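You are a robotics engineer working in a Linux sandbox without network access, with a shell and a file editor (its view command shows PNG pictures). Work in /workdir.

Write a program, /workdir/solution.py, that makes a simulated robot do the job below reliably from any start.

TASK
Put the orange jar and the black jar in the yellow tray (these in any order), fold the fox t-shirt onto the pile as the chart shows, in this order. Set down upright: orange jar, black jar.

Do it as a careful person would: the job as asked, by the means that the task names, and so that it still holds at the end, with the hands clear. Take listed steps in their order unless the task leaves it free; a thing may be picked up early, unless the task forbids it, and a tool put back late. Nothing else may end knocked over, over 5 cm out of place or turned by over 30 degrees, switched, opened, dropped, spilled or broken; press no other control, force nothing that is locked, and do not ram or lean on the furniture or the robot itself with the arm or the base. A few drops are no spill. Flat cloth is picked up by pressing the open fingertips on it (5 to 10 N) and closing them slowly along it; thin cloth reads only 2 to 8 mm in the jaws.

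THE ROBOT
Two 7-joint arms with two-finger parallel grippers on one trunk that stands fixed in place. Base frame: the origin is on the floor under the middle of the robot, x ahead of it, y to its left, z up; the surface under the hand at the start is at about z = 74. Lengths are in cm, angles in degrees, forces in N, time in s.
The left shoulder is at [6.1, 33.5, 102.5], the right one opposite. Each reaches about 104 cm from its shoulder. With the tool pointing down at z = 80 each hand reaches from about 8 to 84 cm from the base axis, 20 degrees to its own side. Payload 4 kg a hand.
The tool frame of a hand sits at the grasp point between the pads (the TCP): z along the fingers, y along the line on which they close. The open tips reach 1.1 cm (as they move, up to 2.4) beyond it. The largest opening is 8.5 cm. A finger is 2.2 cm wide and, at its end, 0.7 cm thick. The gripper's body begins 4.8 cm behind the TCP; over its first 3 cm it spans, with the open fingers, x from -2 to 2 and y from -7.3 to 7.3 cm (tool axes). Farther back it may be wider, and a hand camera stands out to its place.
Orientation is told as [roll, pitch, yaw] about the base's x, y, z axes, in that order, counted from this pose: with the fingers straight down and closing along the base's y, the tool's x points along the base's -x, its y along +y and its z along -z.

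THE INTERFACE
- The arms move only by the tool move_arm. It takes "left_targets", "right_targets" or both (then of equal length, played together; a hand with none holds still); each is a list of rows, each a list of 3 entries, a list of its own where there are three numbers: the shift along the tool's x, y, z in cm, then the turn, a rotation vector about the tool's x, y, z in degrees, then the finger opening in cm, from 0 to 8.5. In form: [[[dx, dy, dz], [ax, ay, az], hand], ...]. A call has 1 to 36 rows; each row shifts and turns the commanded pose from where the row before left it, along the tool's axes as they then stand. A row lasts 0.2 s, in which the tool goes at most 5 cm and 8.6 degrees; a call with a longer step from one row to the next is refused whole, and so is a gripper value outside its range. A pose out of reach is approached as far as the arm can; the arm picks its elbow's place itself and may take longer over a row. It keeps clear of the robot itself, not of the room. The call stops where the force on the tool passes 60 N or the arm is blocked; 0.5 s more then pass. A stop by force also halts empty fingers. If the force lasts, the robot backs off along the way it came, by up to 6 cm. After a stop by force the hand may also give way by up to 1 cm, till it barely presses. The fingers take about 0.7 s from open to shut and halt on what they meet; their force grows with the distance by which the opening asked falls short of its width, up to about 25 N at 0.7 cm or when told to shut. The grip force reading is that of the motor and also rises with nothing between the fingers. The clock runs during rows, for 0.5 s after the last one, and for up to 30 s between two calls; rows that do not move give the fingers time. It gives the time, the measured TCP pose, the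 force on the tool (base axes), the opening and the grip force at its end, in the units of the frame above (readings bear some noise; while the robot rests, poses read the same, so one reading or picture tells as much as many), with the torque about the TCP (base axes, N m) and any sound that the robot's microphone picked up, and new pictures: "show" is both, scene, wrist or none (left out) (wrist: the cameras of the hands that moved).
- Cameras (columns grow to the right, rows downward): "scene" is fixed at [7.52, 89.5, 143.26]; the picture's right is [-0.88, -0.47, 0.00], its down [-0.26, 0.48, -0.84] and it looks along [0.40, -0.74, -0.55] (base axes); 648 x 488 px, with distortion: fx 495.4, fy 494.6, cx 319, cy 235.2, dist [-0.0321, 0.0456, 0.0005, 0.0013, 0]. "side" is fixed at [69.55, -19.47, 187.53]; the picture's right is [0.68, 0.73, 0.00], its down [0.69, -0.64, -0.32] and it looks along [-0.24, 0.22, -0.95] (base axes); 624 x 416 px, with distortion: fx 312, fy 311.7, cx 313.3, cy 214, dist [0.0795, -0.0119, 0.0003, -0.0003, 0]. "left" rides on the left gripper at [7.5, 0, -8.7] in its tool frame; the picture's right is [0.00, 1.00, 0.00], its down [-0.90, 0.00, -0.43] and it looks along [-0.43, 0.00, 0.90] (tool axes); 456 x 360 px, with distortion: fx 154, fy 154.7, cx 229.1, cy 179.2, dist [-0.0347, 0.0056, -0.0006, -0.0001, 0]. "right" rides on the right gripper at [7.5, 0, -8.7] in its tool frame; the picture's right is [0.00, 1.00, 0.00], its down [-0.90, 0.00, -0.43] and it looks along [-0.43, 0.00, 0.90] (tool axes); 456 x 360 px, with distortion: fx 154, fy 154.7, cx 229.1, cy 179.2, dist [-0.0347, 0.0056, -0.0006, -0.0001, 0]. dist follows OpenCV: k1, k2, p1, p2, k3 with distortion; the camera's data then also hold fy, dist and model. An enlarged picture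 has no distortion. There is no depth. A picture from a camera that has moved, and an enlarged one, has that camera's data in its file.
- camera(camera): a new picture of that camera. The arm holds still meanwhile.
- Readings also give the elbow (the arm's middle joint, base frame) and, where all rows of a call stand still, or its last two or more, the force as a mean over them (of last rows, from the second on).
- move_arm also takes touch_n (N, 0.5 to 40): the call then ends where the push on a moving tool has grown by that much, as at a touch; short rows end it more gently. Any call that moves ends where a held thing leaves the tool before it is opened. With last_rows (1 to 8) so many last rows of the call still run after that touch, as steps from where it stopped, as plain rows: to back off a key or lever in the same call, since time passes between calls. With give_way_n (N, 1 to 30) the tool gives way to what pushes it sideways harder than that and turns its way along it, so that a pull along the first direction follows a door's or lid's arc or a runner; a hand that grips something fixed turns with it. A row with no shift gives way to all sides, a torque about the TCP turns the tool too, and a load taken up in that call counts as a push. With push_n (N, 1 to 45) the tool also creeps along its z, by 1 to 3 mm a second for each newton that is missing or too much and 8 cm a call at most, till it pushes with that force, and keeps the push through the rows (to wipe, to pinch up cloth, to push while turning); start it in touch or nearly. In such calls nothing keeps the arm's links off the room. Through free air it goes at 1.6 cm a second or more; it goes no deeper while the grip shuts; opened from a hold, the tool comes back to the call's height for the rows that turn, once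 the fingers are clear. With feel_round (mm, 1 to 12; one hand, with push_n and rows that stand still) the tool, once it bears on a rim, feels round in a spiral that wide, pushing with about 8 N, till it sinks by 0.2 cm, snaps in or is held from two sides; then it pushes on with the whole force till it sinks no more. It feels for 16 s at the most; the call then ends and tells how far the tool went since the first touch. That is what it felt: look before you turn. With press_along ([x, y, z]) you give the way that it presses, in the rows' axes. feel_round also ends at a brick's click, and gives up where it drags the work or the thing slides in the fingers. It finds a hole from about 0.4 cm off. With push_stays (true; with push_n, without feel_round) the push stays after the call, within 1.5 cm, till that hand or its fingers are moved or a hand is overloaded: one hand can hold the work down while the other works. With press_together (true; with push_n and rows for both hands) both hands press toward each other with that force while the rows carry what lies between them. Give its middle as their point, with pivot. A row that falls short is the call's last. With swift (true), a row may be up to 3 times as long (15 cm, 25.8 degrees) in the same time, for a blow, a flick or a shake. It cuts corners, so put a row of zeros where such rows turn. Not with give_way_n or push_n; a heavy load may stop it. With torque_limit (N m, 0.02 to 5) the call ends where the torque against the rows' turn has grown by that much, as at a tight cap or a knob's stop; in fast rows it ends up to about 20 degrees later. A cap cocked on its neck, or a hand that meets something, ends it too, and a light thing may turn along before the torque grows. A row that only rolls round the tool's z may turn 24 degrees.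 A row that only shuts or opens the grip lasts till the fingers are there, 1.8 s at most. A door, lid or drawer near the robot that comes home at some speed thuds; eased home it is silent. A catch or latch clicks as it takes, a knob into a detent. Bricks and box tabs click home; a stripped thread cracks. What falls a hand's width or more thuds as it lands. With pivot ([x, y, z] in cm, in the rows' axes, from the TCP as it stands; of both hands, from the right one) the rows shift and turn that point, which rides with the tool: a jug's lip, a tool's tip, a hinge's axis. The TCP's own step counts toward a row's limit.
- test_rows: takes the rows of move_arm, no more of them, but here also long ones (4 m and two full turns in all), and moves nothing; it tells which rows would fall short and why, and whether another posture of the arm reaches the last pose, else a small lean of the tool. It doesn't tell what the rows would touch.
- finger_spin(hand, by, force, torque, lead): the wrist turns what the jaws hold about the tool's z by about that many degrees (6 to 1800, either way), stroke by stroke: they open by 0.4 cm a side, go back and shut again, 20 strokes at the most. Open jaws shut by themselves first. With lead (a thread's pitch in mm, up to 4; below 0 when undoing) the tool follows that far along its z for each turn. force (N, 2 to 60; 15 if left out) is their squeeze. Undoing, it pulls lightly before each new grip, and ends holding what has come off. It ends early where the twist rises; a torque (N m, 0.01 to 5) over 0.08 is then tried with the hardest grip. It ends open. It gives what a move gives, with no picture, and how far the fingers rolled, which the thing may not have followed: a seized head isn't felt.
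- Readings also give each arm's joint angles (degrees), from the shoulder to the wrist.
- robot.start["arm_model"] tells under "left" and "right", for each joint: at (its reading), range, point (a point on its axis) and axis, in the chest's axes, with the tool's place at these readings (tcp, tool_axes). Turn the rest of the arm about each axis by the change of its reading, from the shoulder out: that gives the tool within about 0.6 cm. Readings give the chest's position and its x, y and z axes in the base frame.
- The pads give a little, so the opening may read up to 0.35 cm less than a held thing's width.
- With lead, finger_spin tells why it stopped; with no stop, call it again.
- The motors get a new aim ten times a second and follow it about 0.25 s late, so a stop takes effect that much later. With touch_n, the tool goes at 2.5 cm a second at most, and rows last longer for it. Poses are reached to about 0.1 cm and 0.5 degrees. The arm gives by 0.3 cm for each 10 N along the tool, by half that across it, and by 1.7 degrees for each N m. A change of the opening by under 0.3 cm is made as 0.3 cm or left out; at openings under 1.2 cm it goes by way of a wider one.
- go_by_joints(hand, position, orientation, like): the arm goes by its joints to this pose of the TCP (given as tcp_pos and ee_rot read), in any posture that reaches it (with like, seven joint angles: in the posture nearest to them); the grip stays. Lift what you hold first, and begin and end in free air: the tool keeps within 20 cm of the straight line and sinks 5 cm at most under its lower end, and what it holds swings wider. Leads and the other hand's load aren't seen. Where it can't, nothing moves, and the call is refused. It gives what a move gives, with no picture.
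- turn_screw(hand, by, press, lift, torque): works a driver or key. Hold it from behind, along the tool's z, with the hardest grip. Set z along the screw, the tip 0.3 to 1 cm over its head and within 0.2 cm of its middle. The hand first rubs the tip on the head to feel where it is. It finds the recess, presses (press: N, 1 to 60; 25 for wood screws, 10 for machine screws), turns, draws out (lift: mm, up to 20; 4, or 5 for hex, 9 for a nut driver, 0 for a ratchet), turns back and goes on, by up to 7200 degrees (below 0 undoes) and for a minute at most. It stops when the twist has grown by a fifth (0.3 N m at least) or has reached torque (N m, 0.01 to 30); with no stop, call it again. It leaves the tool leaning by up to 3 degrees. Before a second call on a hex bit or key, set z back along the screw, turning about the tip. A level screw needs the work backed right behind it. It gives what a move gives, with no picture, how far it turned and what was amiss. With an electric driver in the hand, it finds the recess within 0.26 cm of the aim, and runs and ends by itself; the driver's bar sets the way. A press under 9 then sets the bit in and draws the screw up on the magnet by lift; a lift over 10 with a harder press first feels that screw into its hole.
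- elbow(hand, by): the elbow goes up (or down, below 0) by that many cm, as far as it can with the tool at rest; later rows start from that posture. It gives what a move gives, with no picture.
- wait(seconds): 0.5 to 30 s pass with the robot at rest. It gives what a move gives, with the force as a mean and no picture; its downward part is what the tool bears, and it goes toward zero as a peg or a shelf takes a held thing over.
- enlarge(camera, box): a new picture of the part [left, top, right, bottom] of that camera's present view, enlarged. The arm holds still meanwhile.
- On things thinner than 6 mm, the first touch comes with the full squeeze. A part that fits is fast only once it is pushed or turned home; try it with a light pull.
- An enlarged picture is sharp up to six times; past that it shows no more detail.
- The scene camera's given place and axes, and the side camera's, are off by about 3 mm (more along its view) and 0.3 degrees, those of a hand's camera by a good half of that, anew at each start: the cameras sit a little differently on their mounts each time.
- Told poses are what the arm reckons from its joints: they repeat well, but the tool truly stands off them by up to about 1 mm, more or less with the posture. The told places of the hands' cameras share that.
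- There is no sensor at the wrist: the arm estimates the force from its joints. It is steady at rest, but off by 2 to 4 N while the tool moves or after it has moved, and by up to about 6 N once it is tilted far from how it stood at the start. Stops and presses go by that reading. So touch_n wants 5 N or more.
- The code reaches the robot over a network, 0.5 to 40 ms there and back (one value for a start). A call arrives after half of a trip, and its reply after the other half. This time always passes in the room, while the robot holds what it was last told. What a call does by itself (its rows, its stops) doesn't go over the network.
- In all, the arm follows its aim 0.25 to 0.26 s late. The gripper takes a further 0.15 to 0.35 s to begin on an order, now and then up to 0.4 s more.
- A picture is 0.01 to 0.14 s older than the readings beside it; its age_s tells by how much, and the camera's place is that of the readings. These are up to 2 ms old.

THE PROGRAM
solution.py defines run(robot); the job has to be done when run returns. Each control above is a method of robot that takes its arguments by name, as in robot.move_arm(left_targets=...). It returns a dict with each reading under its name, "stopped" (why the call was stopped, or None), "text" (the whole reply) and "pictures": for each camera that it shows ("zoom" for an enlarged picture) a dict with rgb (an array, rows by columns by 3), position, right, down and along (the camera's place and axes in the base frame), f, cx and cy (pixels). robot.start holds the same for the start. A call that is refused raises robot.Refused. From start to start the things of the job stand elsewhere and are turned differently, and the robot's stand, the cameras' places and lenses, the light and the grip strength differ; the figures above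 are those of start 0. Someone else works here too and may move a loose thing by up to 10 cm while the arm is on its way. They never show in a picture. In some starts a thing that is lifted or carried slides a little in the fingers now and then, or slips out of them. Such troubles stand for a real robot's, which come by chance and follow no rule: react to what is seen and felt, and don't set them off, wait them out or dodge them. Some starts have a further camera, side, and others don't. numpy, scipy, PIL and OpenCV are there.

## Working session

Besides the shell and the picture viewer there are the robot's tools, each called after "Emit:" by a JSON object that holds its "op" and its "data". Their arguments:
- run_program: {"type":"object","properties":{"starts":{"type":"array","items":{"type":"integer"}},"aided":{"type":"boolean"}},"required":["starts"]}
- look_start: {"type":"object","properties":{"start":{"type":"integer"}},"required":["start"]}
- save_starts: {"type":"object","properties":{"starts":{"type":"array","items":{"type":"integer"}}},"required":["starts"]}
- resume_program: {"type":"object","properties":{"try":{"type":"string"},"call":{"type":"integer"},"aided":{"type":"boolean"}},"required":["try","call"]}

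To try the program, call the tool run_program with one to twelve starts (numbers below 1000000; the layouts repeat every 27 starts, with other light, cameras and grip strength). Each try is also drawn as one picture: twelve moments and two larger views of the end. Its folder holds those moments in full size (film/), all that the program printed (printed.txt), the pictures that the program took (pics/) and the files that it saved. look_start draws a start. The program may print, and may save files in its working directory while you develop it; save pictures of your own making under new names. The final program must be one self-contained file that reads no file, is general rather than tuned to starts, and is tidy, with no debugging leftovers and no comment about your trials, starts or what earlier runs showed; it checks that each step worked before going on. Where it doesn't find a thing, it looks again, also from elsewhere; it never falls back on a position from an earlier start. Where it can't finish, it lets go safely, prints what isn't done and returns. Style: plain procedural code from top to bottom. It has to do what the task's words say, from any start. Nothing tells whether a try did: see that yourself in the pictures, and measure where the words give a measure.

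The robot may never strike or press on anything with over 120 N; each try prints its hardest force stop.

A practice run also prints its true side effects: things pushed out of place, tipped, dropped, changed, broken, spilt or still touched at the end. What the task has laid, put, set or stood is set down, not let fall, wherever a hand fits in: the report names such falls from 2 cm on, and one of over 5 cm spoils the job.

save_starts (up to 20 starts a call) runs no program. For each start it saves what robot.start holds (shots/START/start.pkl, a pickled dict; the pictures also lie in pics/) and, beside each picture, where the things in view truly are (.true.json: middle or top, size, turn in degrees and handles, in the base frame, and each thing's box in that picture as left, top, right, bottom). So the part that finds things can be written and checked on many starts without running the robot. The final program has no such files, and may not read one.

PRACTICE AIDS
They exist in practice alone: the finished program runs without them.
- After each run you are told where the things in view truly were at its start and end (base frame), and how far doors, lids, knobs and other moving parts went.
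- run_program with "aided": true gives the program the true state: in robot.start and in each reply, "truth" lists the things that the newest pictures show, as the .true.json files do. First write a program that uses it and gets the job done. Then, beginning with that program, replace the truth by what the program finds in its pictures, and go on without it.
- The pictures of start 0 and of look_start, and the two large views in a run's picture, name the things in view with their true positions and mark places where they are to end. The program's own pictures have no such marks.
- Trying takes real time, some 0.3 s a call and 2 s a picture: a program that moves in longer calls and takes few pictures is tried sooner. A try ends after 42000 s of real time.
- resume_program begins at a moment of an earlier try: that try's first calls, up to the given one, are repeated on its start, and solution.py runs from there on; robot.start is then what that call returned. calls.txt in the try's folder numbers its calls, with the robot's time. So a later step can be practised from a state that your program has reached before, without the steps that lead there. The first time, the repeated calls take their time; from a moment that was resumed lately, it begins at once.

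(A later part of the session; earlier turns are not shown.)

Emit:
{"op": "run_program", "data": {"starts": [2623,2648,2692,2710,2750,2761,2805,2833,2846,2879,2907,2938], "aided": true}}

```text
start 2623: the program ran to its end; ended at 352 s after 187 calls; force stops 0; side effects: none; picture: runs/023_start2623/film.png
truly, at the start (base frame, cm): orange jar middle [35.5, 18.4, 76.6], turned -84.0 degrees; jar tray top [57.6, 5.1, 74.4], turned -110.0 degrees; black jar middle [39.9, 10.0, 76.6], turned -59.0 degrees; fox t-shirt middle [70.7, -67.5, 77.6], its own corners (two of the hem, then the upper outer ends) [[62.8, -67.3, 74.2], [70.0, -66.4, 74.2], [75.3, -76.8, 74.1], [65.4, -59.1, 74.1]], the middle of its top edge [78.9, -68.9, 74.5], 19% lying open; yellow tray middle [57.6, 5.1, 75.2], turned -110.0 degrees; folded shirt middle [40.0, -69.8, 77.1], turned -96.0 degrees; folded shirt middle [41.0, -70.1, 75.0], turned -99.0 degrees; folding chart middle [81.7, -32.1, 87.3], turned -92.0 degrees
truly, at the end (base frame, cm): orange jar middle [58.8, 8.5, 77.0], turned -167.0 degrees; jar tray top [57.6, 5.1, 74.4], turned -110.0 degrees; black jar middle [56.4, 1.8, 77.0], turned 35.0 degrees; fox t-shirt middle [38.6, -69.5, 79.5], its own corners (two of the hem, then the upper outer ends) [[49.2, -64.7, 78.5], [49.0, -76.7, 78.9], [39.6, -70.4, 78.6], [38.9, -67.0, 80.2]], the middle of its top edge [49.3, -72.7, 78.3], 26% lying open; folding chart middle [81.7, -32.1, 87.3], turned -92.0 degrees; yellow tray middle [57.6, 5.1, 75.2], turned -110.0 degrees; folded shirt middle [40.0, -68.8, 77.1], turned -97.0 degrees

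start 2648: the program ran to its end; ended at 267 s after 145 calls; force stops 0; side effects: none; picture: runs/023_start2648/film.png
truly, at the start (base frame, cm): orange jar middle [34.7, 37.3, 76.6], turned -104.0 degrees; jar tray top [53.1, 33.2, 74.4], turned -66.0 degrees; black jar middle [37.5, 25.4, 76.6], turned -68.0 degrees; fox t-shirt middle [71.6, -51.2, 77.6], its own corners (two of the hem, then the upper outer ends) [[63.8, -50.1, 74.2], [71.1, -50.0, 74.2], [75.0, -61.0, 74.1], [67.3, -42.2, 74.1]], the middle of its top edge [79.6, -53.5, 74.5], 19% lying open; yellow tray middle [53.1, 33.2, 75.2], turned -66.0 degrees; folded shirt middle [43.5, -34.3, 77.1], turned -91.0 degrees; folded shirt middle [44.5, -34.1, 75.0], turned -94.0 degrees
truly, at the end (base frame, cm): orange jar middle [51.5, 36.4, 77.0], turned -177.0 degrees; jar tray top [53.1, 33.2, 74.4], turned -66.0 degrees; black jar middle [54.7, 29.7, 77.0], turned 62.0 degrees; fox t-shirt middle [42.6, -34.3, 79.5], its own corners (two of the hem, then the upper outer ends) [[51.5, -30.7, 78.3], [49.7, -40.0, 78.6], [44.3, -37.7, 79.0], [43.4, -32.7, 79.3]], the middle of its top edge [54.8, -34.8, 78.3], 27% lying open; folded shirt middle [43.5, -34.3, 77.1], turned -91.0 degrees; folded shirt middle [44.5, -34.1, 75.0], turned -94.0 degrees; yellow tray middle [53.1, 33.2, 75.2], turned -66.0 degrees

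start 2692: the program ran to its end; ended at 257 s after 149 calls; force stops 0; side effects: none; picture: runs/023_start2692/film.png
truly, at the start (base frame, cm): orange jar middle [38.3, 38.7, 76.6], turned -108.0 degrees; jar tray top [57.6, 32.7, 74.4], turned -108.0 degrees; black jar middle [45.0, 26.0, 76.6], turned -61.0 degrees; fox t-shirt middle [80.7, -45.3, 77.6], its own corners (two of the hem, then the upper outer ends) [[73.2, -47.8, 74.2], [79.7, -44.5, 74.2], [88.2, -52.5, 74.1], [72.8, -39.2, 74.1]], the middle of its top edge [88.9, -43.8, 74.5], 19% lying open; yellow tray middle [57.6, 32.7, 75.2], turned -108.0 degrees; folded shirt middle [42.8, -50.0, 77.1], turned -92.0 degrees; folded shirt middle [43.8, -49.9, 75.0], turned -94.0 degrees
truly, at the end (base frame, cm): orange jar middle [56.4, 29.3, 77.0], turned -46.0 degrees; jar tray top [57.6, 32.7, 74.4], turned -108.0 degrees; black jar middle [59.4, 37.4, 77.0], turned -158.0 degrees; fox t-shirt middle [41.7, -50.0, 79.6], its own corners (two of the hem, then the upper outer ends) [[53.1, -44.9, 78.7], [49.0, -53.1, 78.3], [44.0, -55.4, 80.1], [41.9, -48.2, 78.9]], the middle of its top edge [52.9, -49.2, 78.3], 27% lying open; yellow tray middle [57.6, 32.7, 75.2], turned -108.0 degrees; folded shirt middle [42.8, -50.0, 77.1], turned -92.0 degrees; folded shirt middle [43.8, -49.9, 75.0], turned -94.0 degrees

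start 2710: the program ran to its end; ended at 257 s after 149 calls; force stops 0; side effects: none; picture: runs/023_start2710/film.png
truly, at the start (base frame, cm): orange jar middle [36.2, 43.8, 76.6], turned -94.0 degrees; jar tray top [57.8, 47.4, 74.4], turned -63.0 degrees; black jar middle [41.2, 35.7, 76.6], turned -69.0 degrees; fox t-shirt middle [71.4, -35.8, 77.6], its own corners (two of the hem, then the upper outer ends) [[63.8, -33.7, 74.2], [71.0, -34.5, 74.2], [73.6, -45.9, 74.1], [68.2, -26.3, 74.1]], the middle of its top edge [79.1, -39.1, 74.5], 20% lying open; folded shirt middle [39.3, -30.5, 77.1], turned -94.0 degrees; folded shirt middle [40.3, -30.5, 75.0], turned -96.0 degrees; folding chart middle [81.8, -2.6, 87.3], turned -98.0 degrees; yellow tray middle [57.8, 47.4, 75.2], turned -63.0 degrees
truly, at the end (base frame, cm): orange jar middle [56.3, 51.2, 77.0], turned 174.0 degrees; jar tray top [57.8, 47.4, 74.4], turned -63.0 degrees; black jar middle [59.5, 44.0, 77.0], turned 54.0 degrees; fox t-shirt middle [36.6, -31.0, 79.6], its own corners (two of the hem, then the upper outer ends) [[44.5, -26.8, 78.5], [44.5, -35.1, 78.7], [37.2, -32.5, 79.1], [37.2, -26.6, 79.9]], the middle of its top edge [49.0, -33.9, 78.3], 28% lying open; folded shirt middle [39.3, -30.5, 77.1], turned -94.0 degrees; folded shirt middle [40.3, -30.5, 75.0], turned -96.0 degrees; yellow tray middle [57.8, 47.4, 75.2], turned -63.0 degrees

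start 2750: the program ran to its end; ended at 260 s after 149 calls; force stops 0; side effects: none; picture: runs/023_start2750/film.png
truly, at the start (base frame, cm): orange jar middle [33.2, 44.6, 76.6], turned -117.0 degrees; jar tray top [56.0, 42.6, 74.4], turned -88.0 degrees; black jar middle [38.0, 35.1, 76.6], turned -91.0 degrees; fox t-shirt middle [68.7, -40.3, 77.6], its own corners (two of the hem, then the upper outer ends) [[61.1, -38.2, 74.2], [68.3, -39.1, 74.2], [70.8, -50.5, 74.1], [65.6, -30.9, 74.1]], the middle of its top edge [76.3, -43.7, 74.5], 19% lying open; yellow tray middle [56.0, 42.6, 75.2], turned -88.0 degrees
truly, at the end (base frame, cm): orange jar middle [56.1, 46.5, 77.0], turned 121.0 degrees; jar tray top [56.0, 42.6, 74.4], turned -88.0 degrees; black jar middle [56.2, 38.8, 77.0], turned 11.0 degrees; fox t-shirt middle [37.7, -46.7, 79.5], its own corners (two of the hem, then the upper outer ends) [[44.9, -41.6, 78.4], [48.1, -51.8, 79.0], [38.8, -48.4, 79.0], [38.2, -45.5, 80.2]], the middle of its top edge [49.9, -46.1, 78.3], 27% lying open; yellow tray middle [56.0, 42.6, 75.2], turned -88.0 degrees; folded shirt middle [39.1, -46.2, 77.1], turned -81.0 degrees; folded shirt middle [40.2, -45.1, 75.0], turned -84.0 degrees

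start 2761: the program ran to its end; ended at 256 s after 143 calls; force stops 0; side effects: none; picture: runs/023_start2761/film.png
truly, at the start (base frame, cm): orange jar middle [33.9, 47.4, 76.6], turned -97.0 degrees; jar tray top [58.1, 43.6, 74.4], turned -67.0 degrees; black jar middle [38.3, 37.1, 76.6], turned -104.0 degrees; fox t-shirt middle [68.8, -32.5, 77.6], its own corners (two of the hem, then the upper outer ends) [[61.4, -29.7, 74.2], [68.5, -31.2, 74.2], [70.0, -42.8, 74.1], [66.6, -22.8, 74.1]], the middle of its top edge [76.1, -36.6, 74.5], 20% lying open; folding chart middle [79.2, -1.6, 87.3], turned -101.0 degrees; yellow tray middle [58.1, 43.6, 75.2], turned -67.0 degrees; folded shirt middle [40.3, -46.0, 77.1], turned -68.0 degrees; folded shirt middle [41.1, -45.2, 75.0], turned -70.0 degrees
truly, at the end (base frame, cm): orange jar middle [56.9, 47.1, 77.0], turned 170.0 degrees; jar tray top [58.1, 43.6, 74.4], turned -67.0 degrees; black jar middle [59.8, 40.0, 77.0], turned 13.0 degrees; fox t-shirt middle [39.2, -46.3, 79.4], its own corners (two of the hem, then the upper outer ends) [[44.0, -38.1, 78.5], [49.7, -47.4, 78.7], [46.0, -48.9, 79.9], [39.4, -41.6, 79.5]], the middle of its top edge [50.2, -42.9, 78.3], 28% lying open; folded shirt middle [40.3, -46.0, 77.1], turned -68.0 degrees; yellow tray middle [58.1, 43.6, 75.2], turned -67.0 degrees; folded shirt middle [41.1, -45.2, 75.0], turned -70.0 degrees

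start 2805: the program ran to its end; ended at 349 s after 187 calls; force stops 0; side effects: none; picture: runs/023_start2805/film.png
truly, at the start (base frame, cm): orange jar middle [29.0, 33.0, 76.6], turned -98.0 degrees; jar tray top [51.7, 18.7, 74.4], turned -99.0 degrees; black jar middle [32.1, 25.2, 76.6], turned -82.0 degrees; fox t-shirt middle [64.8, -49.0, 77.6], its own corners (two of the hem, then the upper outer ends) [[56.9, -49.4, 74.2], [64.0, -47.9, 74.2], [70.0, -57.9, 74.1], [58.8, -41.0, 74.1]], the middle of its top edge [73.1, -49.7, 74.5], 20% lying open; yellow tray middle [51.7, 18.7, 75.2], turned -99.0 degrees; folded shirt middle [37.0, -41.7, 77.1], turned -65.0 degrees; folded shirt middle [37.7, -41.1, 75.0], turned -67.0 degrees; folding chart middle [79.7, -9.3, 87.3], turned -98.0 degrees
truly, at the end (base frame, cm): orange jar middle [52.5, 22.6, 77.0], turned 164.0 degrees; jar tray top [51.7, 18.7, 74.4], turned -99.0 degrees; black jar middle [51.2, 15.2, 77.0], turned 108.0 degrees; fox t-shirt middle [35.3, -43.0, 79.6], its own corners (two of the hem, then the upper outer ends) [[42.5, -35.3, 79.0], [45.1, -41.7, 79.6], [39.6, -46.5, 79.9], [39.6, -46.2, 80.9]], the middle of its top edge [45.7, -38.3, 78.3], 26% lying open; folded shirt middle [37.0, -41.7, 77.1], turned -65.0 degrees; folded shirt middle [37.7, -41.1, 75.0], turned -67.0 degrees; yellow tray middle [51.7, 18.7, 75.2], turned -99.0 degrees; folding chart middle [79.7, -9.3, 87.3], turned -98.0 degrees

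start 2833: the program ran to its end; ended at 244 s after 139 calls; force stops 0; side effects: none; picture: runs/023_start2833/film.png
truly, at the start (base frame, cm): orange jar middle [34.9, 51.2, 76.6], turned -95.0 degrees; jar tray top [58.5, 48.2, 74.4], turned -74.0 degrees; black jar middle [38.7, 39.6, 76.6], turned -67.0 degrees; fox t-shirt middle [74.7, -31.1, 77.6], its own corners (two of the hem, then the upper outer ends) [[66.8, -31.5, 74.2], [73.9, -30.0, 74.2], [80.0, -40.0, 74.1], [68.7, -23.1, 74.1]], the middle of its top edge [83.0, -31.8, 74.5], 20% lying open; yellow tray middle [58.5, 48.2, 75.2], turned -74.0 degrees; folded shirt middle [41.4, -37.1, 77.1], turned -63.0 degrees; folded shirt middle [42.1, -36.6, 75.0], turned -65.0 degrees; folding chart middle [82.3, 1.9, 87.3], turned -99.0 degrees
truly, at the end (base frame, cm): orange jar middle [57.5, 51.1, 77.0], turned 155.0 degrees; jar tray top [58.5, 48.2, 74.4], turned -74.0 degrees; black jar middle [59.4, 44.5, 77.0], turned 25.0 degrees; fox t-shirt middle [39.7, -37.7, 79.5], its own corners (two of the hem, then the upper outer ends) [[46.3, -30.7, 78.8], [50.3, -36.2, 79.0], [41.9, -40.0, 79.3], [39.3, -37.4, 80.3]], the middle of its top edge [50.1, -32.6, 78.3], 26% lying open; folded shirt middle [41.4, -37.1, 77.1], turned -63.0 degrees; folded shirt middle [42.1, -36.6, 75.0], turned -65.0 degrees; yellow tray middle [58.5, 48.2, 75.2], turned -74.0 degrees

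start 2846: the program ran to its end; ended at 295 s after 156 calls; force stops 0; side effects: none; picture: runs/023_start2846/film.png
truly, at the start (base frame, cm): orange jar middle [41.4, 47.8, 76.6], turned -81.0 degrees; jar tray top [56.9, 34.8, 74.4], turned -84.0 degrees; black jar middle [42.8, 35.3, 76.6], turned -108.0 degrees; fox t-shirt middle [76.6, -35.1, 77.6], its own corners (two of the hem, then the upper outer ends) [[69.3, -38.1, 74.2], [75.5, -34.3, 74.2], [84.5, -41.7, 74.1], [68.3, -29.5, 74.1]], the middle of its top edge [84.7, -33.0, 74.5], 19% lying open; yellow tray middle [56.9, 34.8, 75.2], turned -84.0 degrees; folded shirt middle [47.0, -33.1, 77.1], turned -80.0 degrees; folded shirt middle [48.1, -31.9, 75.0], turned -83.0 degrees
truly, at the end (base frame, cm): orange jar middle [56.8, 38.2, 77.0], turned 173.0 degrees; jar tray top [56.9, 34.8, 74.4], turned -84.0 degrees; black jar middle [57.3, 31.0, 77.0], turned -14.0 degrees; fox t-shirt middle [45.1, -33.7, 79.6], its own corners (two of the hem, then the upper outer ends) [[52.9, -27.9, 78.4], [52.5, -34.0, 78.5], [43.8, -35.5, 79.3], [47.3, -32.8, 80.4]], the middle of its top edge [57.8, -34.1, 78.3], 27% lying open; folded shirt middle [47.0, -33.1, 77.1], turned -80.0 degrees; folded shirt middle [48.1, -31.9, 75.0], turned -83.0 degrees; yellow tray middle [56.9, 34.8, 75.2], turned -84.0 degrees

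start 2879: the program ran to its end; ended at 251 s after 139 calls; force stops 0; side effects: none; picture: runs/023_start2879/film.png
truly, at the start (base frame, cm): orange jar middle [40.8, 40.2, 76.6], turned -78.0 degrees; jar tray top [60.6, 42.4, 74.4], turned -116.0 degrees; black jar middle [46.2, 30.2, 76.6], turned -75.0 degrees; fox t-shirt middle [77.4, -45.2, 77.6], its own corners (two of the hem, then the upper outer ends) [[69.9, -47.6, 74.2], [76.4, -44.3, 74.2], [84.8, -52.5, 74.1], [69.6, -38.9, 74.1]], the middle of its top edge [85.6, -43.8, 74.5], 20% lying open; yellow tray middle [60.6, 42.4, 75.2], turned -116.0 degrees; folded shirt middle [48.2, -37.7, 77.1], turned -79.0 degrees; folded shirt middle [49.2, -36.5, 75.0], turned -82.0 degrees
truly, at the end (base frame, cm): orange jar middle [59.0, 39.0, 77.0], turned -24.0 degrees; jar tray top [60.6, 42.4, 74.4], turned -116.0 degrees; black jar middle [62.5, 45.9, 77.0], turned 174.0 degrees; fox t-shirt middle [44.5, -37.5, 79.4], its own corners (two of the hem, then the upper outer ends) [[54.1, -33.5, 78.6], [53.8, -40.5, 78.6], [46.9, -39.5, 78.6], [46.4, -41.6, 79.9]], the middle of its top edge [55.7, -32.8, 78.6], 28% lying open; folded shirt middle [48.2, -37.7, 77.1], turned -79.0 degrees; folded shirt middle [49.2, -36.5, 75.0], turned -82.0 degrees; yellow tray middle [60.6, 42.4, 75.2], turned -116.0 degrees

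start 2907: the program ran to its end; ended at 288 s after 152 calls; force stops 0; side effects: none; picture: runs/023_start2907/film.png
truly, at the start (base frame, cm): orange jar middle [37.9, 48.6, 76.6], turned -83.0 degrees; jar tray top [60.9, 34.9, 74.4], turned -115.0 degrees; black jar middle [46.0, 35.8, 76.6], turned -64.0 degrees; fox t-shirt middle [78.3, -37.7, 77.6], its own corners (two of the hem, then the upper outer ends) [[70.4, -37.7, 74.2], [77.6, -36.6, 74.2], [83.0, -47.0, 74.1], [72.8, -29.4, 74.1]], the middle of its top edge [86.5, -39.0, 74.5], 20% lying open; yellow tray middle [60.9, 34.9, 75.2], turned -115.0 degrees; folded shirt middle [47.4, -38.6, 77.1], turned -106.0 degrees; folded shirt middle [48.4, -38.5, 75.0], turned -108.0 degrees
truly, at the end (base frame, cm): orange jar middle [62.5, 38.1, 77.0], turned 136.0 degrees; jar tray top [60.9, 34.9, 74.4], turned -115.0 degrees; black jar middle [59.5, 31.3, 77.0], turned -1.0 degrees; fox t-shirt middle [44.8, -36.9, 79.6], its own corners (two of the hem, then the upper outer ends) [[57.9, -31.6, 79.2], [53.4, -45.7, 78.4], [45.6, -39.9, 79.8], [45.5, -31.4, 79.7]], the middle of its top edge [55.9, -39.1, 78.4], 26% lying open; folded shirt middle [47.4, -38.6, 77.1], turned -106.0 degrees; folded shirt middle [48.4, -38.5, 75.0], turned -108.0 degrees; yellow tray middle [60.9, 34.9, 75.2], turned -115.0 degrees
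Not done: the shirt is not folded onto the pile (the shirt does not lie square on the pile).

start 2938: the program ran to its end; ended at 248 s after 140 calls; force stops 0; side effects: none; picture: runs/023_start2938/film.png
truly, at the start (base frame, cm): orange jar middle [39.2, 48.9, 76.6], turned -74.0 degrees; jar tray top [59.9, 45.4, 74.4], turned -67.0 degrees; black jar middle [46.4, 45.4, 76.6], turned -92.0 degrees; fox t-shirt middle [73.3, -25.6, 77.6], its own corners (two of the hem, then the upper outer ends) [[65.6, -27.5, 74.2], [72.4, -24.7, 74.2], [80.1, -33.5, 74.1], [66.0, -18.8, 74.1]], the middle of its top edge [81.6, -24.9, 74.5], 20% lying open; yellow tray middle [59.9, 45.4, 75.2], turned -67.0 degrees; folded shirt middle [45.5, -39.7, 77.1], turned -78.0 degrees
truly, at the end (base frame, cm): orange jar middle [58.5, 49.0, 77.0], turned -166.0 degrees; jar tray top [59.9, 45.4, 74.4], turned -67.0 degrees; black jar middle [61.0, 42.5, 77.0], turned 13.0 degrees; fox t-shirt middle [44.0, -40.4, 79.5], its own corners (two of the hem, then the upper outer ends) [[50.3, -30.2, 78.5], [54.6, -43.9, 78.5], [43.6, -41.9, 78.7], [44.7, -37.5, 79.3]], the middle of its top edge [55.8, -39.8, 78.3], 28% lying open; folded shirt middle [45.5, -39.7, 77.1], turned -78.0 degrees; folded shirt middle [46.5, -38.4, 75.0], turned -81.0 degrees; yellow tray middle [59.9, 45.4, 75.2], turned -67.0 degrees
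```

```bash
cd /workdir && for d in runs/023_*; do echo $d $(( ${d##*start} / 27 % 12 )); grep -h -E "FOLDW|CHECK|PACKET|BOX|UNFIN" $d/log.txt 2>/dev/null || grep -h -E "FOLDW|CHECK|PACKET|BOX|UNFIN" $d/*.txt; done | cut -c1-150; python3 dev/stg.py 023 BOX:0,PACKET,CHECK:0 "[24,15,15]" 280 3 "[0.5,0.85,0.9]"
```

```text
runs/023_start2623 1
[1757s t=197.2] BOX [47.62, -23.96, -2.12] 43.66 17.43
[2152s t=228.3] BOX [35.09, -23.04, -4.09] 21.79 18.72
[2252s t=255.0] PACKET 11.0 -11.04 [9.11, -8.94] 35.46 35.46
[2332s t=262.4] FOLDW 0.68 0.81
[2332s t=262.4] FOLDW 0.68 0.81
[2630s t=279.1] CHECK [1.04, -1.29] -2.11 0.78
[3021s t=343.4] CHECK [0.36, 0.17] -0.06 1.31
runs/023_start2648 2
[1774s t=184.2] BOX [49.22, 4.47, -2.89] 43.95 17.94
[2099s t=203.3] BOX [37.74, 5.26, -3.9] 22.08 18.43
[2120s t=211.6] PACKET 11.02 -11.17 [9.32, -9.32] 34.55 34.55
[2257s t=221.6] FOLDW 0.65 0.68
[2257s t=221.6] FOLDW 0.65 0.68
[2582s t=236.5] CHECK [2.68, 0.28] -2.66 0.03
[2748s t=258.5] CHECK [2.53, 0.2] -3.26 0.19
runs/023_start2692 3
[1464s t=169.2] BOX [52.77, -10.61, 2.15] 44.31 17.48
[1772s t=196.3] BOX [40.2, -11.2, -0.0] 21.6 18.0
[1791s t=203.8] PACKET 10.9 -10.9 [9.1, -9.1] 13.63 56.83
[1874s t=212.6] FOLDW 0.67 0.77
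[1874s t=212.6] FOLDW 0.67 0.77
[2227s t=229.8] CHECK [0.77, 0.82] 3.26 0.32
[2488s t=249.3] CHECK [0.84, 0.88] 3.31 0.21
runs/023_start2710 4
[1528s t=178.5] BOX [48.54, 15.05, -8.13] 44.21 17.68
[1764s t=197.2] BOX [36.46, 17.59, -9.46] 21.24 18.61
[1783s t=204.8] PACKET 10.61 -10.7 [9.44, -9.4] 30.29 38.19
[1867s t=213.0] FOLDW 0.64 0.72
[1867s t=213.0] FOLDW 0.64 0.72
[2233s t=230.2] CHECK [1.01, -2.47] -0.03 1.57
[2465s t=250.0] CHECK [0.96, -2.48] -0.57 1.71
runs/023_start2750 5
[1654s t=163.9] BOX [47.99, 11.24, 1.06] 44.21 17.4
[2053s t=193.2] BOX [35.67, 11.71, 3.76] 22.48 18.55
[2077s t=203.0] PACKET 11.01 -11.37 [9.19, -9.26] 0.0 66.0
[2165s t=214.2] FOLDW 0.61 0.61
[2165s t=214.2] FOLDW 0.61 0.61
[2529s t=232.9] CHECK [1.72, -1.24] 2.47 0.39
[2715s t=253.2] CHECK [1.69, -1.22] 0.69 0.44
runs/023_start2761 6
[1523s t=170.8] BOX [48.17, 14.92, -12.58] 43.51 16.96
[1774s t=193.5] BOX [36.26, 17.64, -15.07] 21.5 18.55
[1788s t=198.4] PACKET 10.52 -10.85 [9.04, -9.21] 0.0 66.0
[1866s t=208.6] FOLDW 0.6 0.77
[1866s t=208.6] FOLDW 0.6 0.77
[2309s t=228.0] CHECK [1.29, -0.22] -3.87 0.85
[2527s t=249.3] CHECK [1.26, -0.22] -3.52 0.78
runs/023_start2805 7
[2019s t=255.2] BOX [42.22, -9.49, -5.71] 43.72 18.53
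[2363s t=287.3] BOX [29.56, -8.16, -6.23] 23.27 18.97
[2383s t=296.4] PACKET 11.26 -11.44 [9.49, -9.46] 29.39 38.75
[2488s t=305.5] FOLDW 0.67 0.61
[2488s t=305.5] FOLDW 0.67 0.61
[2921s t=319.9] CHECK [0.6, -0.46] -3.77 0.76
[3079s t=340.3] CHECK [0.44, -0.5] -3.99 0.88
runs/023_start2833 8
[1510s t=162.0] BOX [47.94, 14.99, -3.95] 44.4 17.01
[1742s t=179.5] BOX [34.97, 16.35, -3.63] 21.46 18.15
[1756s t=187.0] PACKET 10.81 -10.91 [9.02, -9.05] 2.1 66.0
[1872s t=197.4] FOLDW 0.78 0.84
[1872s t=197.4] FOLDW 0.78 0.84
[2322s t=218.1] CHECK [0.75, 0.03] 1.15 0.76
[2562s t=238.1] CHECK [0.69, -0.01] -0.18 0.77
runs/023_start2846 9
[1635s t=173.3] BOX [53.46, 5.92, -8.0] 44.02 17.6
[1914s t=200.5] BOX [53.45, 5.85, -7.93] 43.63 17.88
[2294s t=231.4] BOX [41.79, 7.98, -8.31] 21.5 19.03
[2314s t=240.2] PACKET 10.85 -10.85 [9.43, -9.18] 22.89 46.29
[2402s t=250.6] FOLDW 0.64 0.71
[2402s t=250.6] FOLDW 0.64 0.71
[2692s t=267.1] CHECK [1.44, -1.44] -2.5 0.78
[2838s t=286.5] CHECK [1.46, -1.53] -3.9 1.17
runs/023_start2879 10
[1641s t=173.8] BOX [54.1, 0.9, 0.0] 43.8 18.2
[1884s t=194.3] BOX [42.01, 1.09, 0.8] 21.4 18.83
[1904s t=203.0] PACKET 10.8 -10.8 [9.5, -9.5] 23.61 44.37
[2052s t=211.3] FOLDW 0.81 0.67
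[2052s t=211.3] FOLDW 0.81 0.67
[2435s t=225.3] CHECK [-1.0, 2.9] 2.3 2.26
[2634s t=244.5] CHECK [-1.09, 3.01] 2.35 2.34
runs/023_start2907 11
[1680s t=171.4] BOX [54.3, 3.36, -4.71] 44.17 17.18
[1931s t=195.8] BOX [53.93, 3.38, -4.09] 43.36 17.44
[2288s t=226.4] BOX [41.15, 4.03, -5.19] 22.89 18.2
[2312s t=235.3] PACKET 11.12 -11.59 [9.22, -9.05] 11.14 59.1
[2445s t=247.6] FOLDW 0.71 0.68
[2445s t=247.6] FOLDW 0.71 0.68
[2720s t=263.8] CHECK [-0.07, 1.59] 14.47 1.17
[2879s t=283.9] CHECK [-0.96, 1.54] 16.26 1.37
[2879s t=283.9] UNFINISHED the shirt does not lie square on the pile
runs/023_start2938 0
[1662s t=169.0] BOX [53.1, 0.6, -0.0] 43.8 18.0
[1861s t=185.7] BOX [41.2, 0.9, -0.0] 21.6 18.2
[1881s t=194.3] PACKET 10.9 -10.9 [8.9, -8.9] 0.91 66.0
[1970s t=205.1] FOLDW 0.55 0.74
[1970s t=205.1] FOLDW 0.55 0.74
[2349s t=221.5] CHECK [1.28, -1.0] 5.06 0.71
[2576s t=240.4] CHECK [1.09, -1.1] 3.86 0.97
```

View /workdir/tmp/a.jpg

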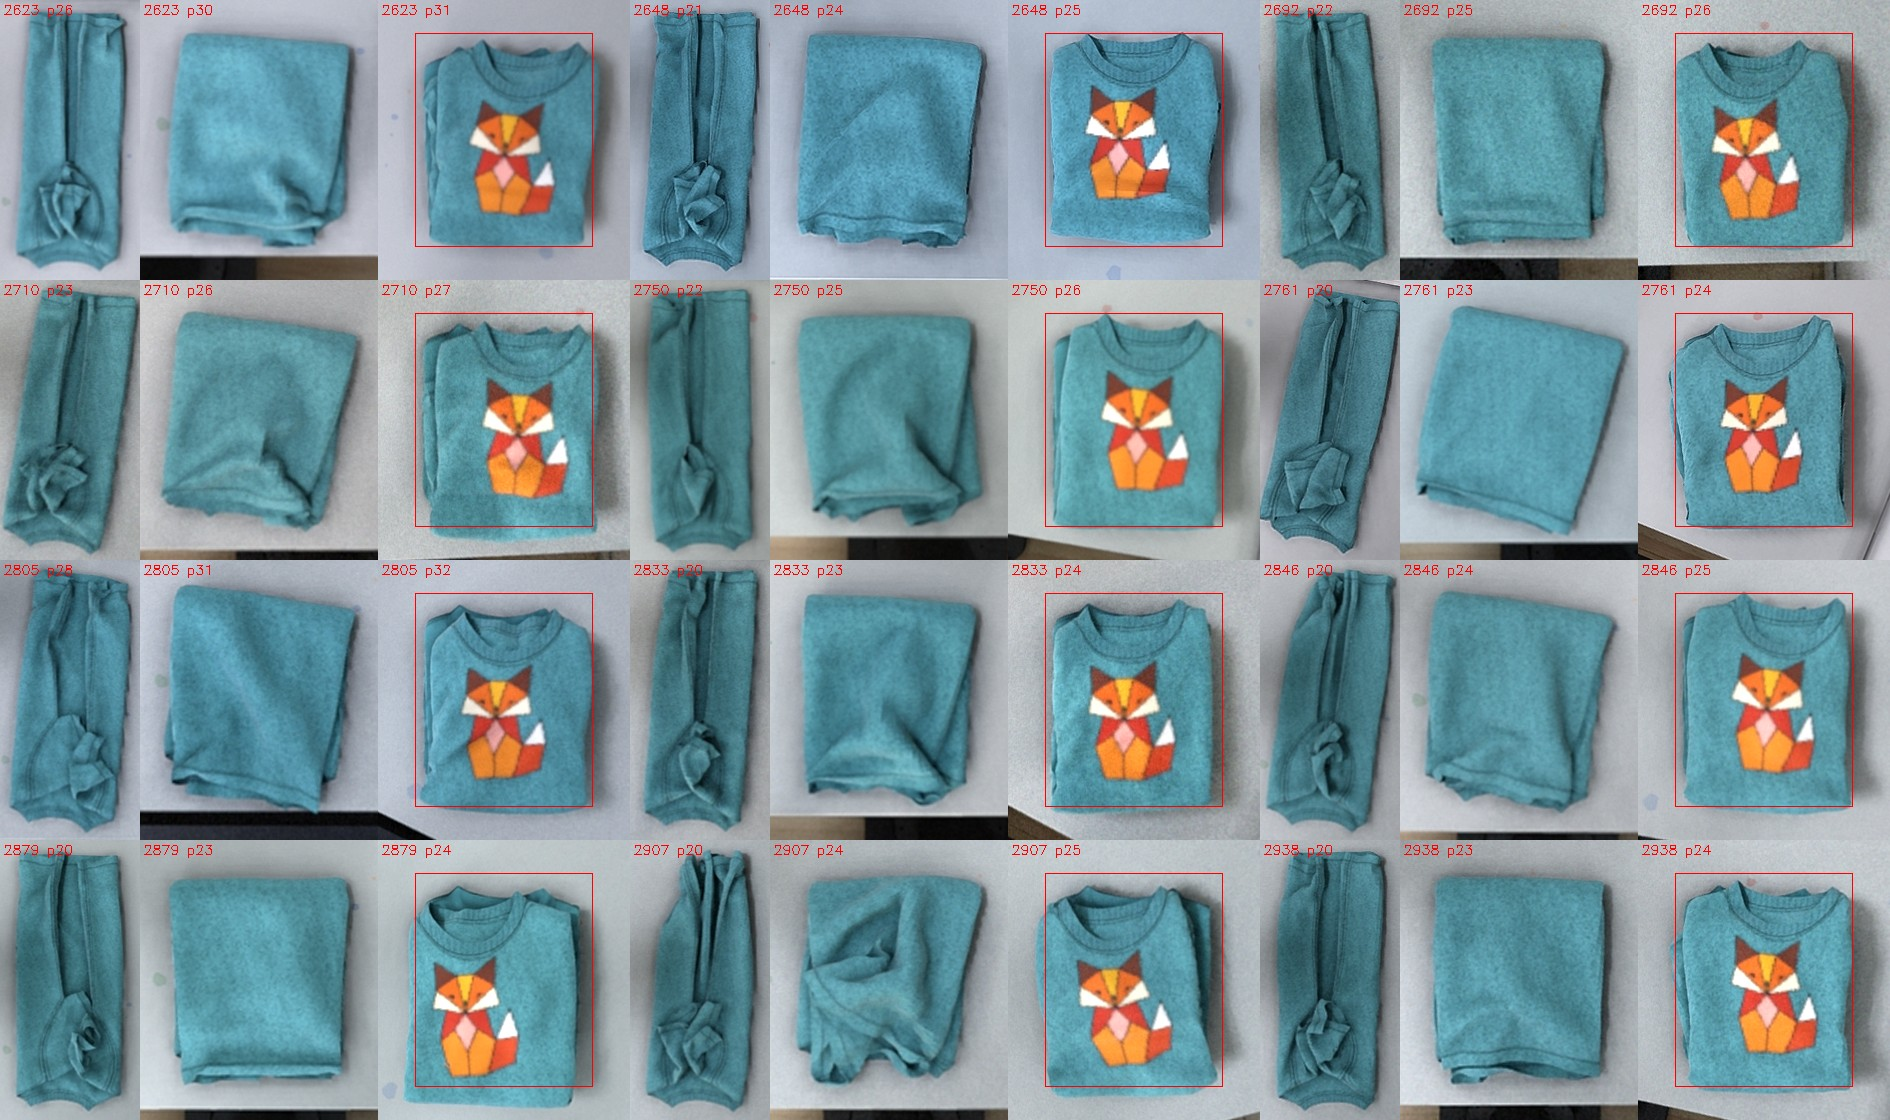

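```bash
cd /workdir; cat dev/lg.sh; ls runs/023_start2710 runs/023_start2710/pics | head -60; sh dev/lg.sh runs/023_start2710 204 232 | cut -c1-260; echo; sh dev/lg.sh runs/023_start2879 202 226 | cut -c1-260
```

```text
#!/bin/bash
# usage: lg.sh rundir from_t to_t
awk -v a=$2 -v b=$3 '{match($0,/t=[0-9.]+/); t=substr($0,RSTART+2,RLENGTH-2)+0; if(t>=a&&t<=b)print}' /workdir/runs/$1/log.txt | grep -v "TRUE" | sed -E 's/^\[[0-9]+s /[/; s/ err\[(-?0\.[0-2],?){6}\]//g; s/ j\[[^]]*\]//g; s/\.0([],])/\1/g; s/-0([],])/0\1/g' | cut -c1-${4:-260}
runs/023_start2710:
calls.txt
film
film.png
log.txt
p01_survey_front.jpg
p01_survey_front.pkl
p02_survey_front.jpg
p02_survey_front.pkl
p03_look_down.jpg
p03_look_down.pkl
p04_survey_back.jpg
p04_survey_back.pkl
p05_survey_back.jpg
p05_survey_back.pkl
p06_look_down.jpg
p06_look_down.pkl
p07_pick_jar.jpg
p07_pick_jar.pkl
p08_place_jar.jpg
p08_place_jar.pkl
p09_place_jar.jpg
p09_place_jar.pkl
p10_look_down.jpg
p10_look_down.pkl
p11_pick_jar.jpg
p11_pick_jar.pkl
p12_place_jar.jpg
p12_place_jar.pkl
p13_look_down.jpg
p13_look_down.pkl
p14_pick_jar.jpg
p14_pick_jar.pkl
p15_place_jar.jpg
p15_place_jar.pkl
p16_place_jar.jpg
p16_place_jar.pkl
p17_look_down.jpg
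p17_look_down.pkl
p18_look_down.jpg
p18_look_down.pkl
p19_look_down.jpg
p19_look_down.pkl
p20_look_down.jpg
p20_look_down.pkl
p21_look_down.jpg
p21_look_down.pkl
p22_look_down.jpg
p22_look_down.pkl
p23_look_down.jpg
p23_look_down.pkl
p24_look_down.jpg
p24_look_down.pkl
p25_look_down.jpg
p25_look_down.pkl
p26_look_down.jpg
p26_look_down.pkl
p27_look_down.jpg
p27_look_down.pkl
p28_st_pile.jpg
awk: fatal: cannot open file `/workdir/runs/runs/023_start2710/log.txt' for reading: No such file or directory
awk: fatal: cannot open file `/workdir/runs/runs/023_start2879/log.txt' for reading: No such file or directory
```

```bash
cd /workdir && cat dev/build.py; cat dev/dbg.py 2>/dev/null | head -120; ls dev
```

```text
# usage: build.py dev/eN.py  -> solution.py (debug build), with a check for undefined names and V keys
import sys,glob,dis,builtins,re,types
s=''.join(open(f).read() for f in sorted(glob.glob('src/[a-z]_*.py'))+['dev/dbg.py']+sys.argv[1:])
code=compile(s,'solution.py','exec')
def walk(c):
    yield c
    for k in c.co_consts:
        if isinstance(k,types.CodeType): yield from walk(k)
have={i.argval for i in dis.get_instructions(code) if i.opname in('STORE_NAME','STORE_GLOBAL')}|set(dir(builtins))|{'__name__'}
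miss={(c.co_name,i.argval) for c in walk(code) for i in dis.get_instructions(c) if i.opname in('LOAD_GLOBAL','LOAD_NAME') and i.argval not in have}
keys={k for k in re.findall(r'V\[["\'](\w+)',s) if not re.search(r'[(, ]'+k+'=',s[s.index('import time, pickle'):])}
assert not miss and not keys and 'run' in have,(miss,keys)
open('solution.py','w').write(s); print('built',len(s.splitlines()))
import time, pickle, os, re, sys
T0=time.time()
LOG=open('log.txt','a')
def START():
    return int(re.search(r'start(\d+)',os.getcwd()).group(1))
def log(*a):
    a=[np.round(x,2).tolist() if isinstance(x,(np.ndarray,np.floating,float)) else x for x in a]
    print(f"[{time.time()-T0:.0f}s t={state['reading']['t']}]",*a,file=LOG,flush=True)
def log_truth(r):
    for t in r.get('truth') or []:
        state.setdefault('truth',{})[t['name']]=t
        if t['name']=='fox t-shirt':
            s=str([t[k] for k in('own_corners','neck','lies_open','top_z') if k in t])
            if s!=state.get('lastt'): log('    TRUE',s)
            state['lastt']=s
def log_move(ways,track):
    r=state['reading']
    log('  mv',' | '.join(f"{h[0]} {np.round(track[h][-1],1).tolist()} err{np.round((measured_pose(h)-track[h][-1])[:6],1).tolist()} F{r[h+'_ft_force']} w{r[h+'_width']} j{[round(j) for j in r[h+'_joint angles']]}" for h in ways).replace(', ',','),'n',len(track[list(ways)[0]])-1,(r['stopped'] or '')[:90])
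    log_truth(r)
def save_pic(p,name):
    state['npic']=state.get('npic',0)+1
    name=f"p{state['npic']:02d}_{name}"
    if isinstance(p,dict):
        cv2.imwrite(name+'.jpg',p['rgb'][:,:,::-1]); pickle.dump(p,open(name+'.pkl','wb'))
    else: cv2.imwrite(name+'.png',p[:,:,::-1] if p.ndim==3 else p)
    log('  pic',name)
def snap(c,name,box=None):
    r=state['robot'].camera(camera=c) if box is None else state['robot'].enlarge(camera=c,box=[int(b) for b in box])
    p=r['pictures'][c if box is None else 'zoom']; log_truth(r); save_pic(p,name+'_'+c); return p
def watch(name,point,size=40,cams=('scene','side')):
    for c in cams:
        if c not in state.setdefault('fixedcam',{}): state['fixedcam'][c]=state['robot'].camera(camera=c)['pictures'][c]
        p=state['fixedcam'][c]; d=np.array(point)-p['position']; z=d@p['along']; H,W=p['rgb'].shape[:2]
        u=p['cx']+p['f']*(d@p['right'])/z; v=p['cy']+p['f']*(d@p['down'])/z; b=min(size*p['f']/z,H/2); a=b*W/H
        u=np.clip(u,a,W-a); v=np.clip(v,b,H-b)
        snap(c,name,[u-a,v-b,u+a,v+b])
def log_plan(cost,ways):
    n=len(list(ways.values())[0])
    gaps=[round(gap_between(*[arm_balls(h,w[i]) for h,w in ways.items()])) for i in range(n)] if len(ways)==2 else ''
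    log('PLAN',float(cost),'gaps',gaps,*[f"{h[0]} {np.round(w[0][[0,1,3,4,5]]).astype(int).tolist()}>{np.round(w[-1][[0,1,3,4,5]]).astype(int).tolist()} tr{np.round(np.max([troubles(h,p) for p in w],0)).astype(int).tolist()}".replace(', ',',') for h,w in ways.items()])
V={}
def stereo(name,c,height=2,radius=16):
    for dx in (-5,5):
        travel({'right':overhead('right',np.array(c[:2])+[dx,0],32+height,90),'left':aside('left',c)})
        p=aimed_picture('right',c,radius,height); p['hand']='right'; save_pic(p,'st_'+name)
def watch2(name,down=0,size=14):
    watch(name,(pose_of('left')[:3]+pose_of('right')[:3])/2-[0,0,2+down],size,cams=('scene',))
build.py
dbg.py
e1.py
e10.py
e11.py
e12.py
e13.py
e14.py
e15.py
e2.py
e3.py
e4.py
e5.py
e6.py
e7.py
e8.py
e9.py
ed.py
elb.py
fake.py
ik.py
last.py
lg.sh
lib0.py
mon.py
mont.py
off.py
ov.py
pin.py
pw.py
res.py
st.py
stage.py
stg.py
summ.py
t1.py
t10.py
t11.py
t12.py
t2.py
t3.py
t4.py
t5.py
t6.py
t7.py
t8.py
t9.py
tw.py
```

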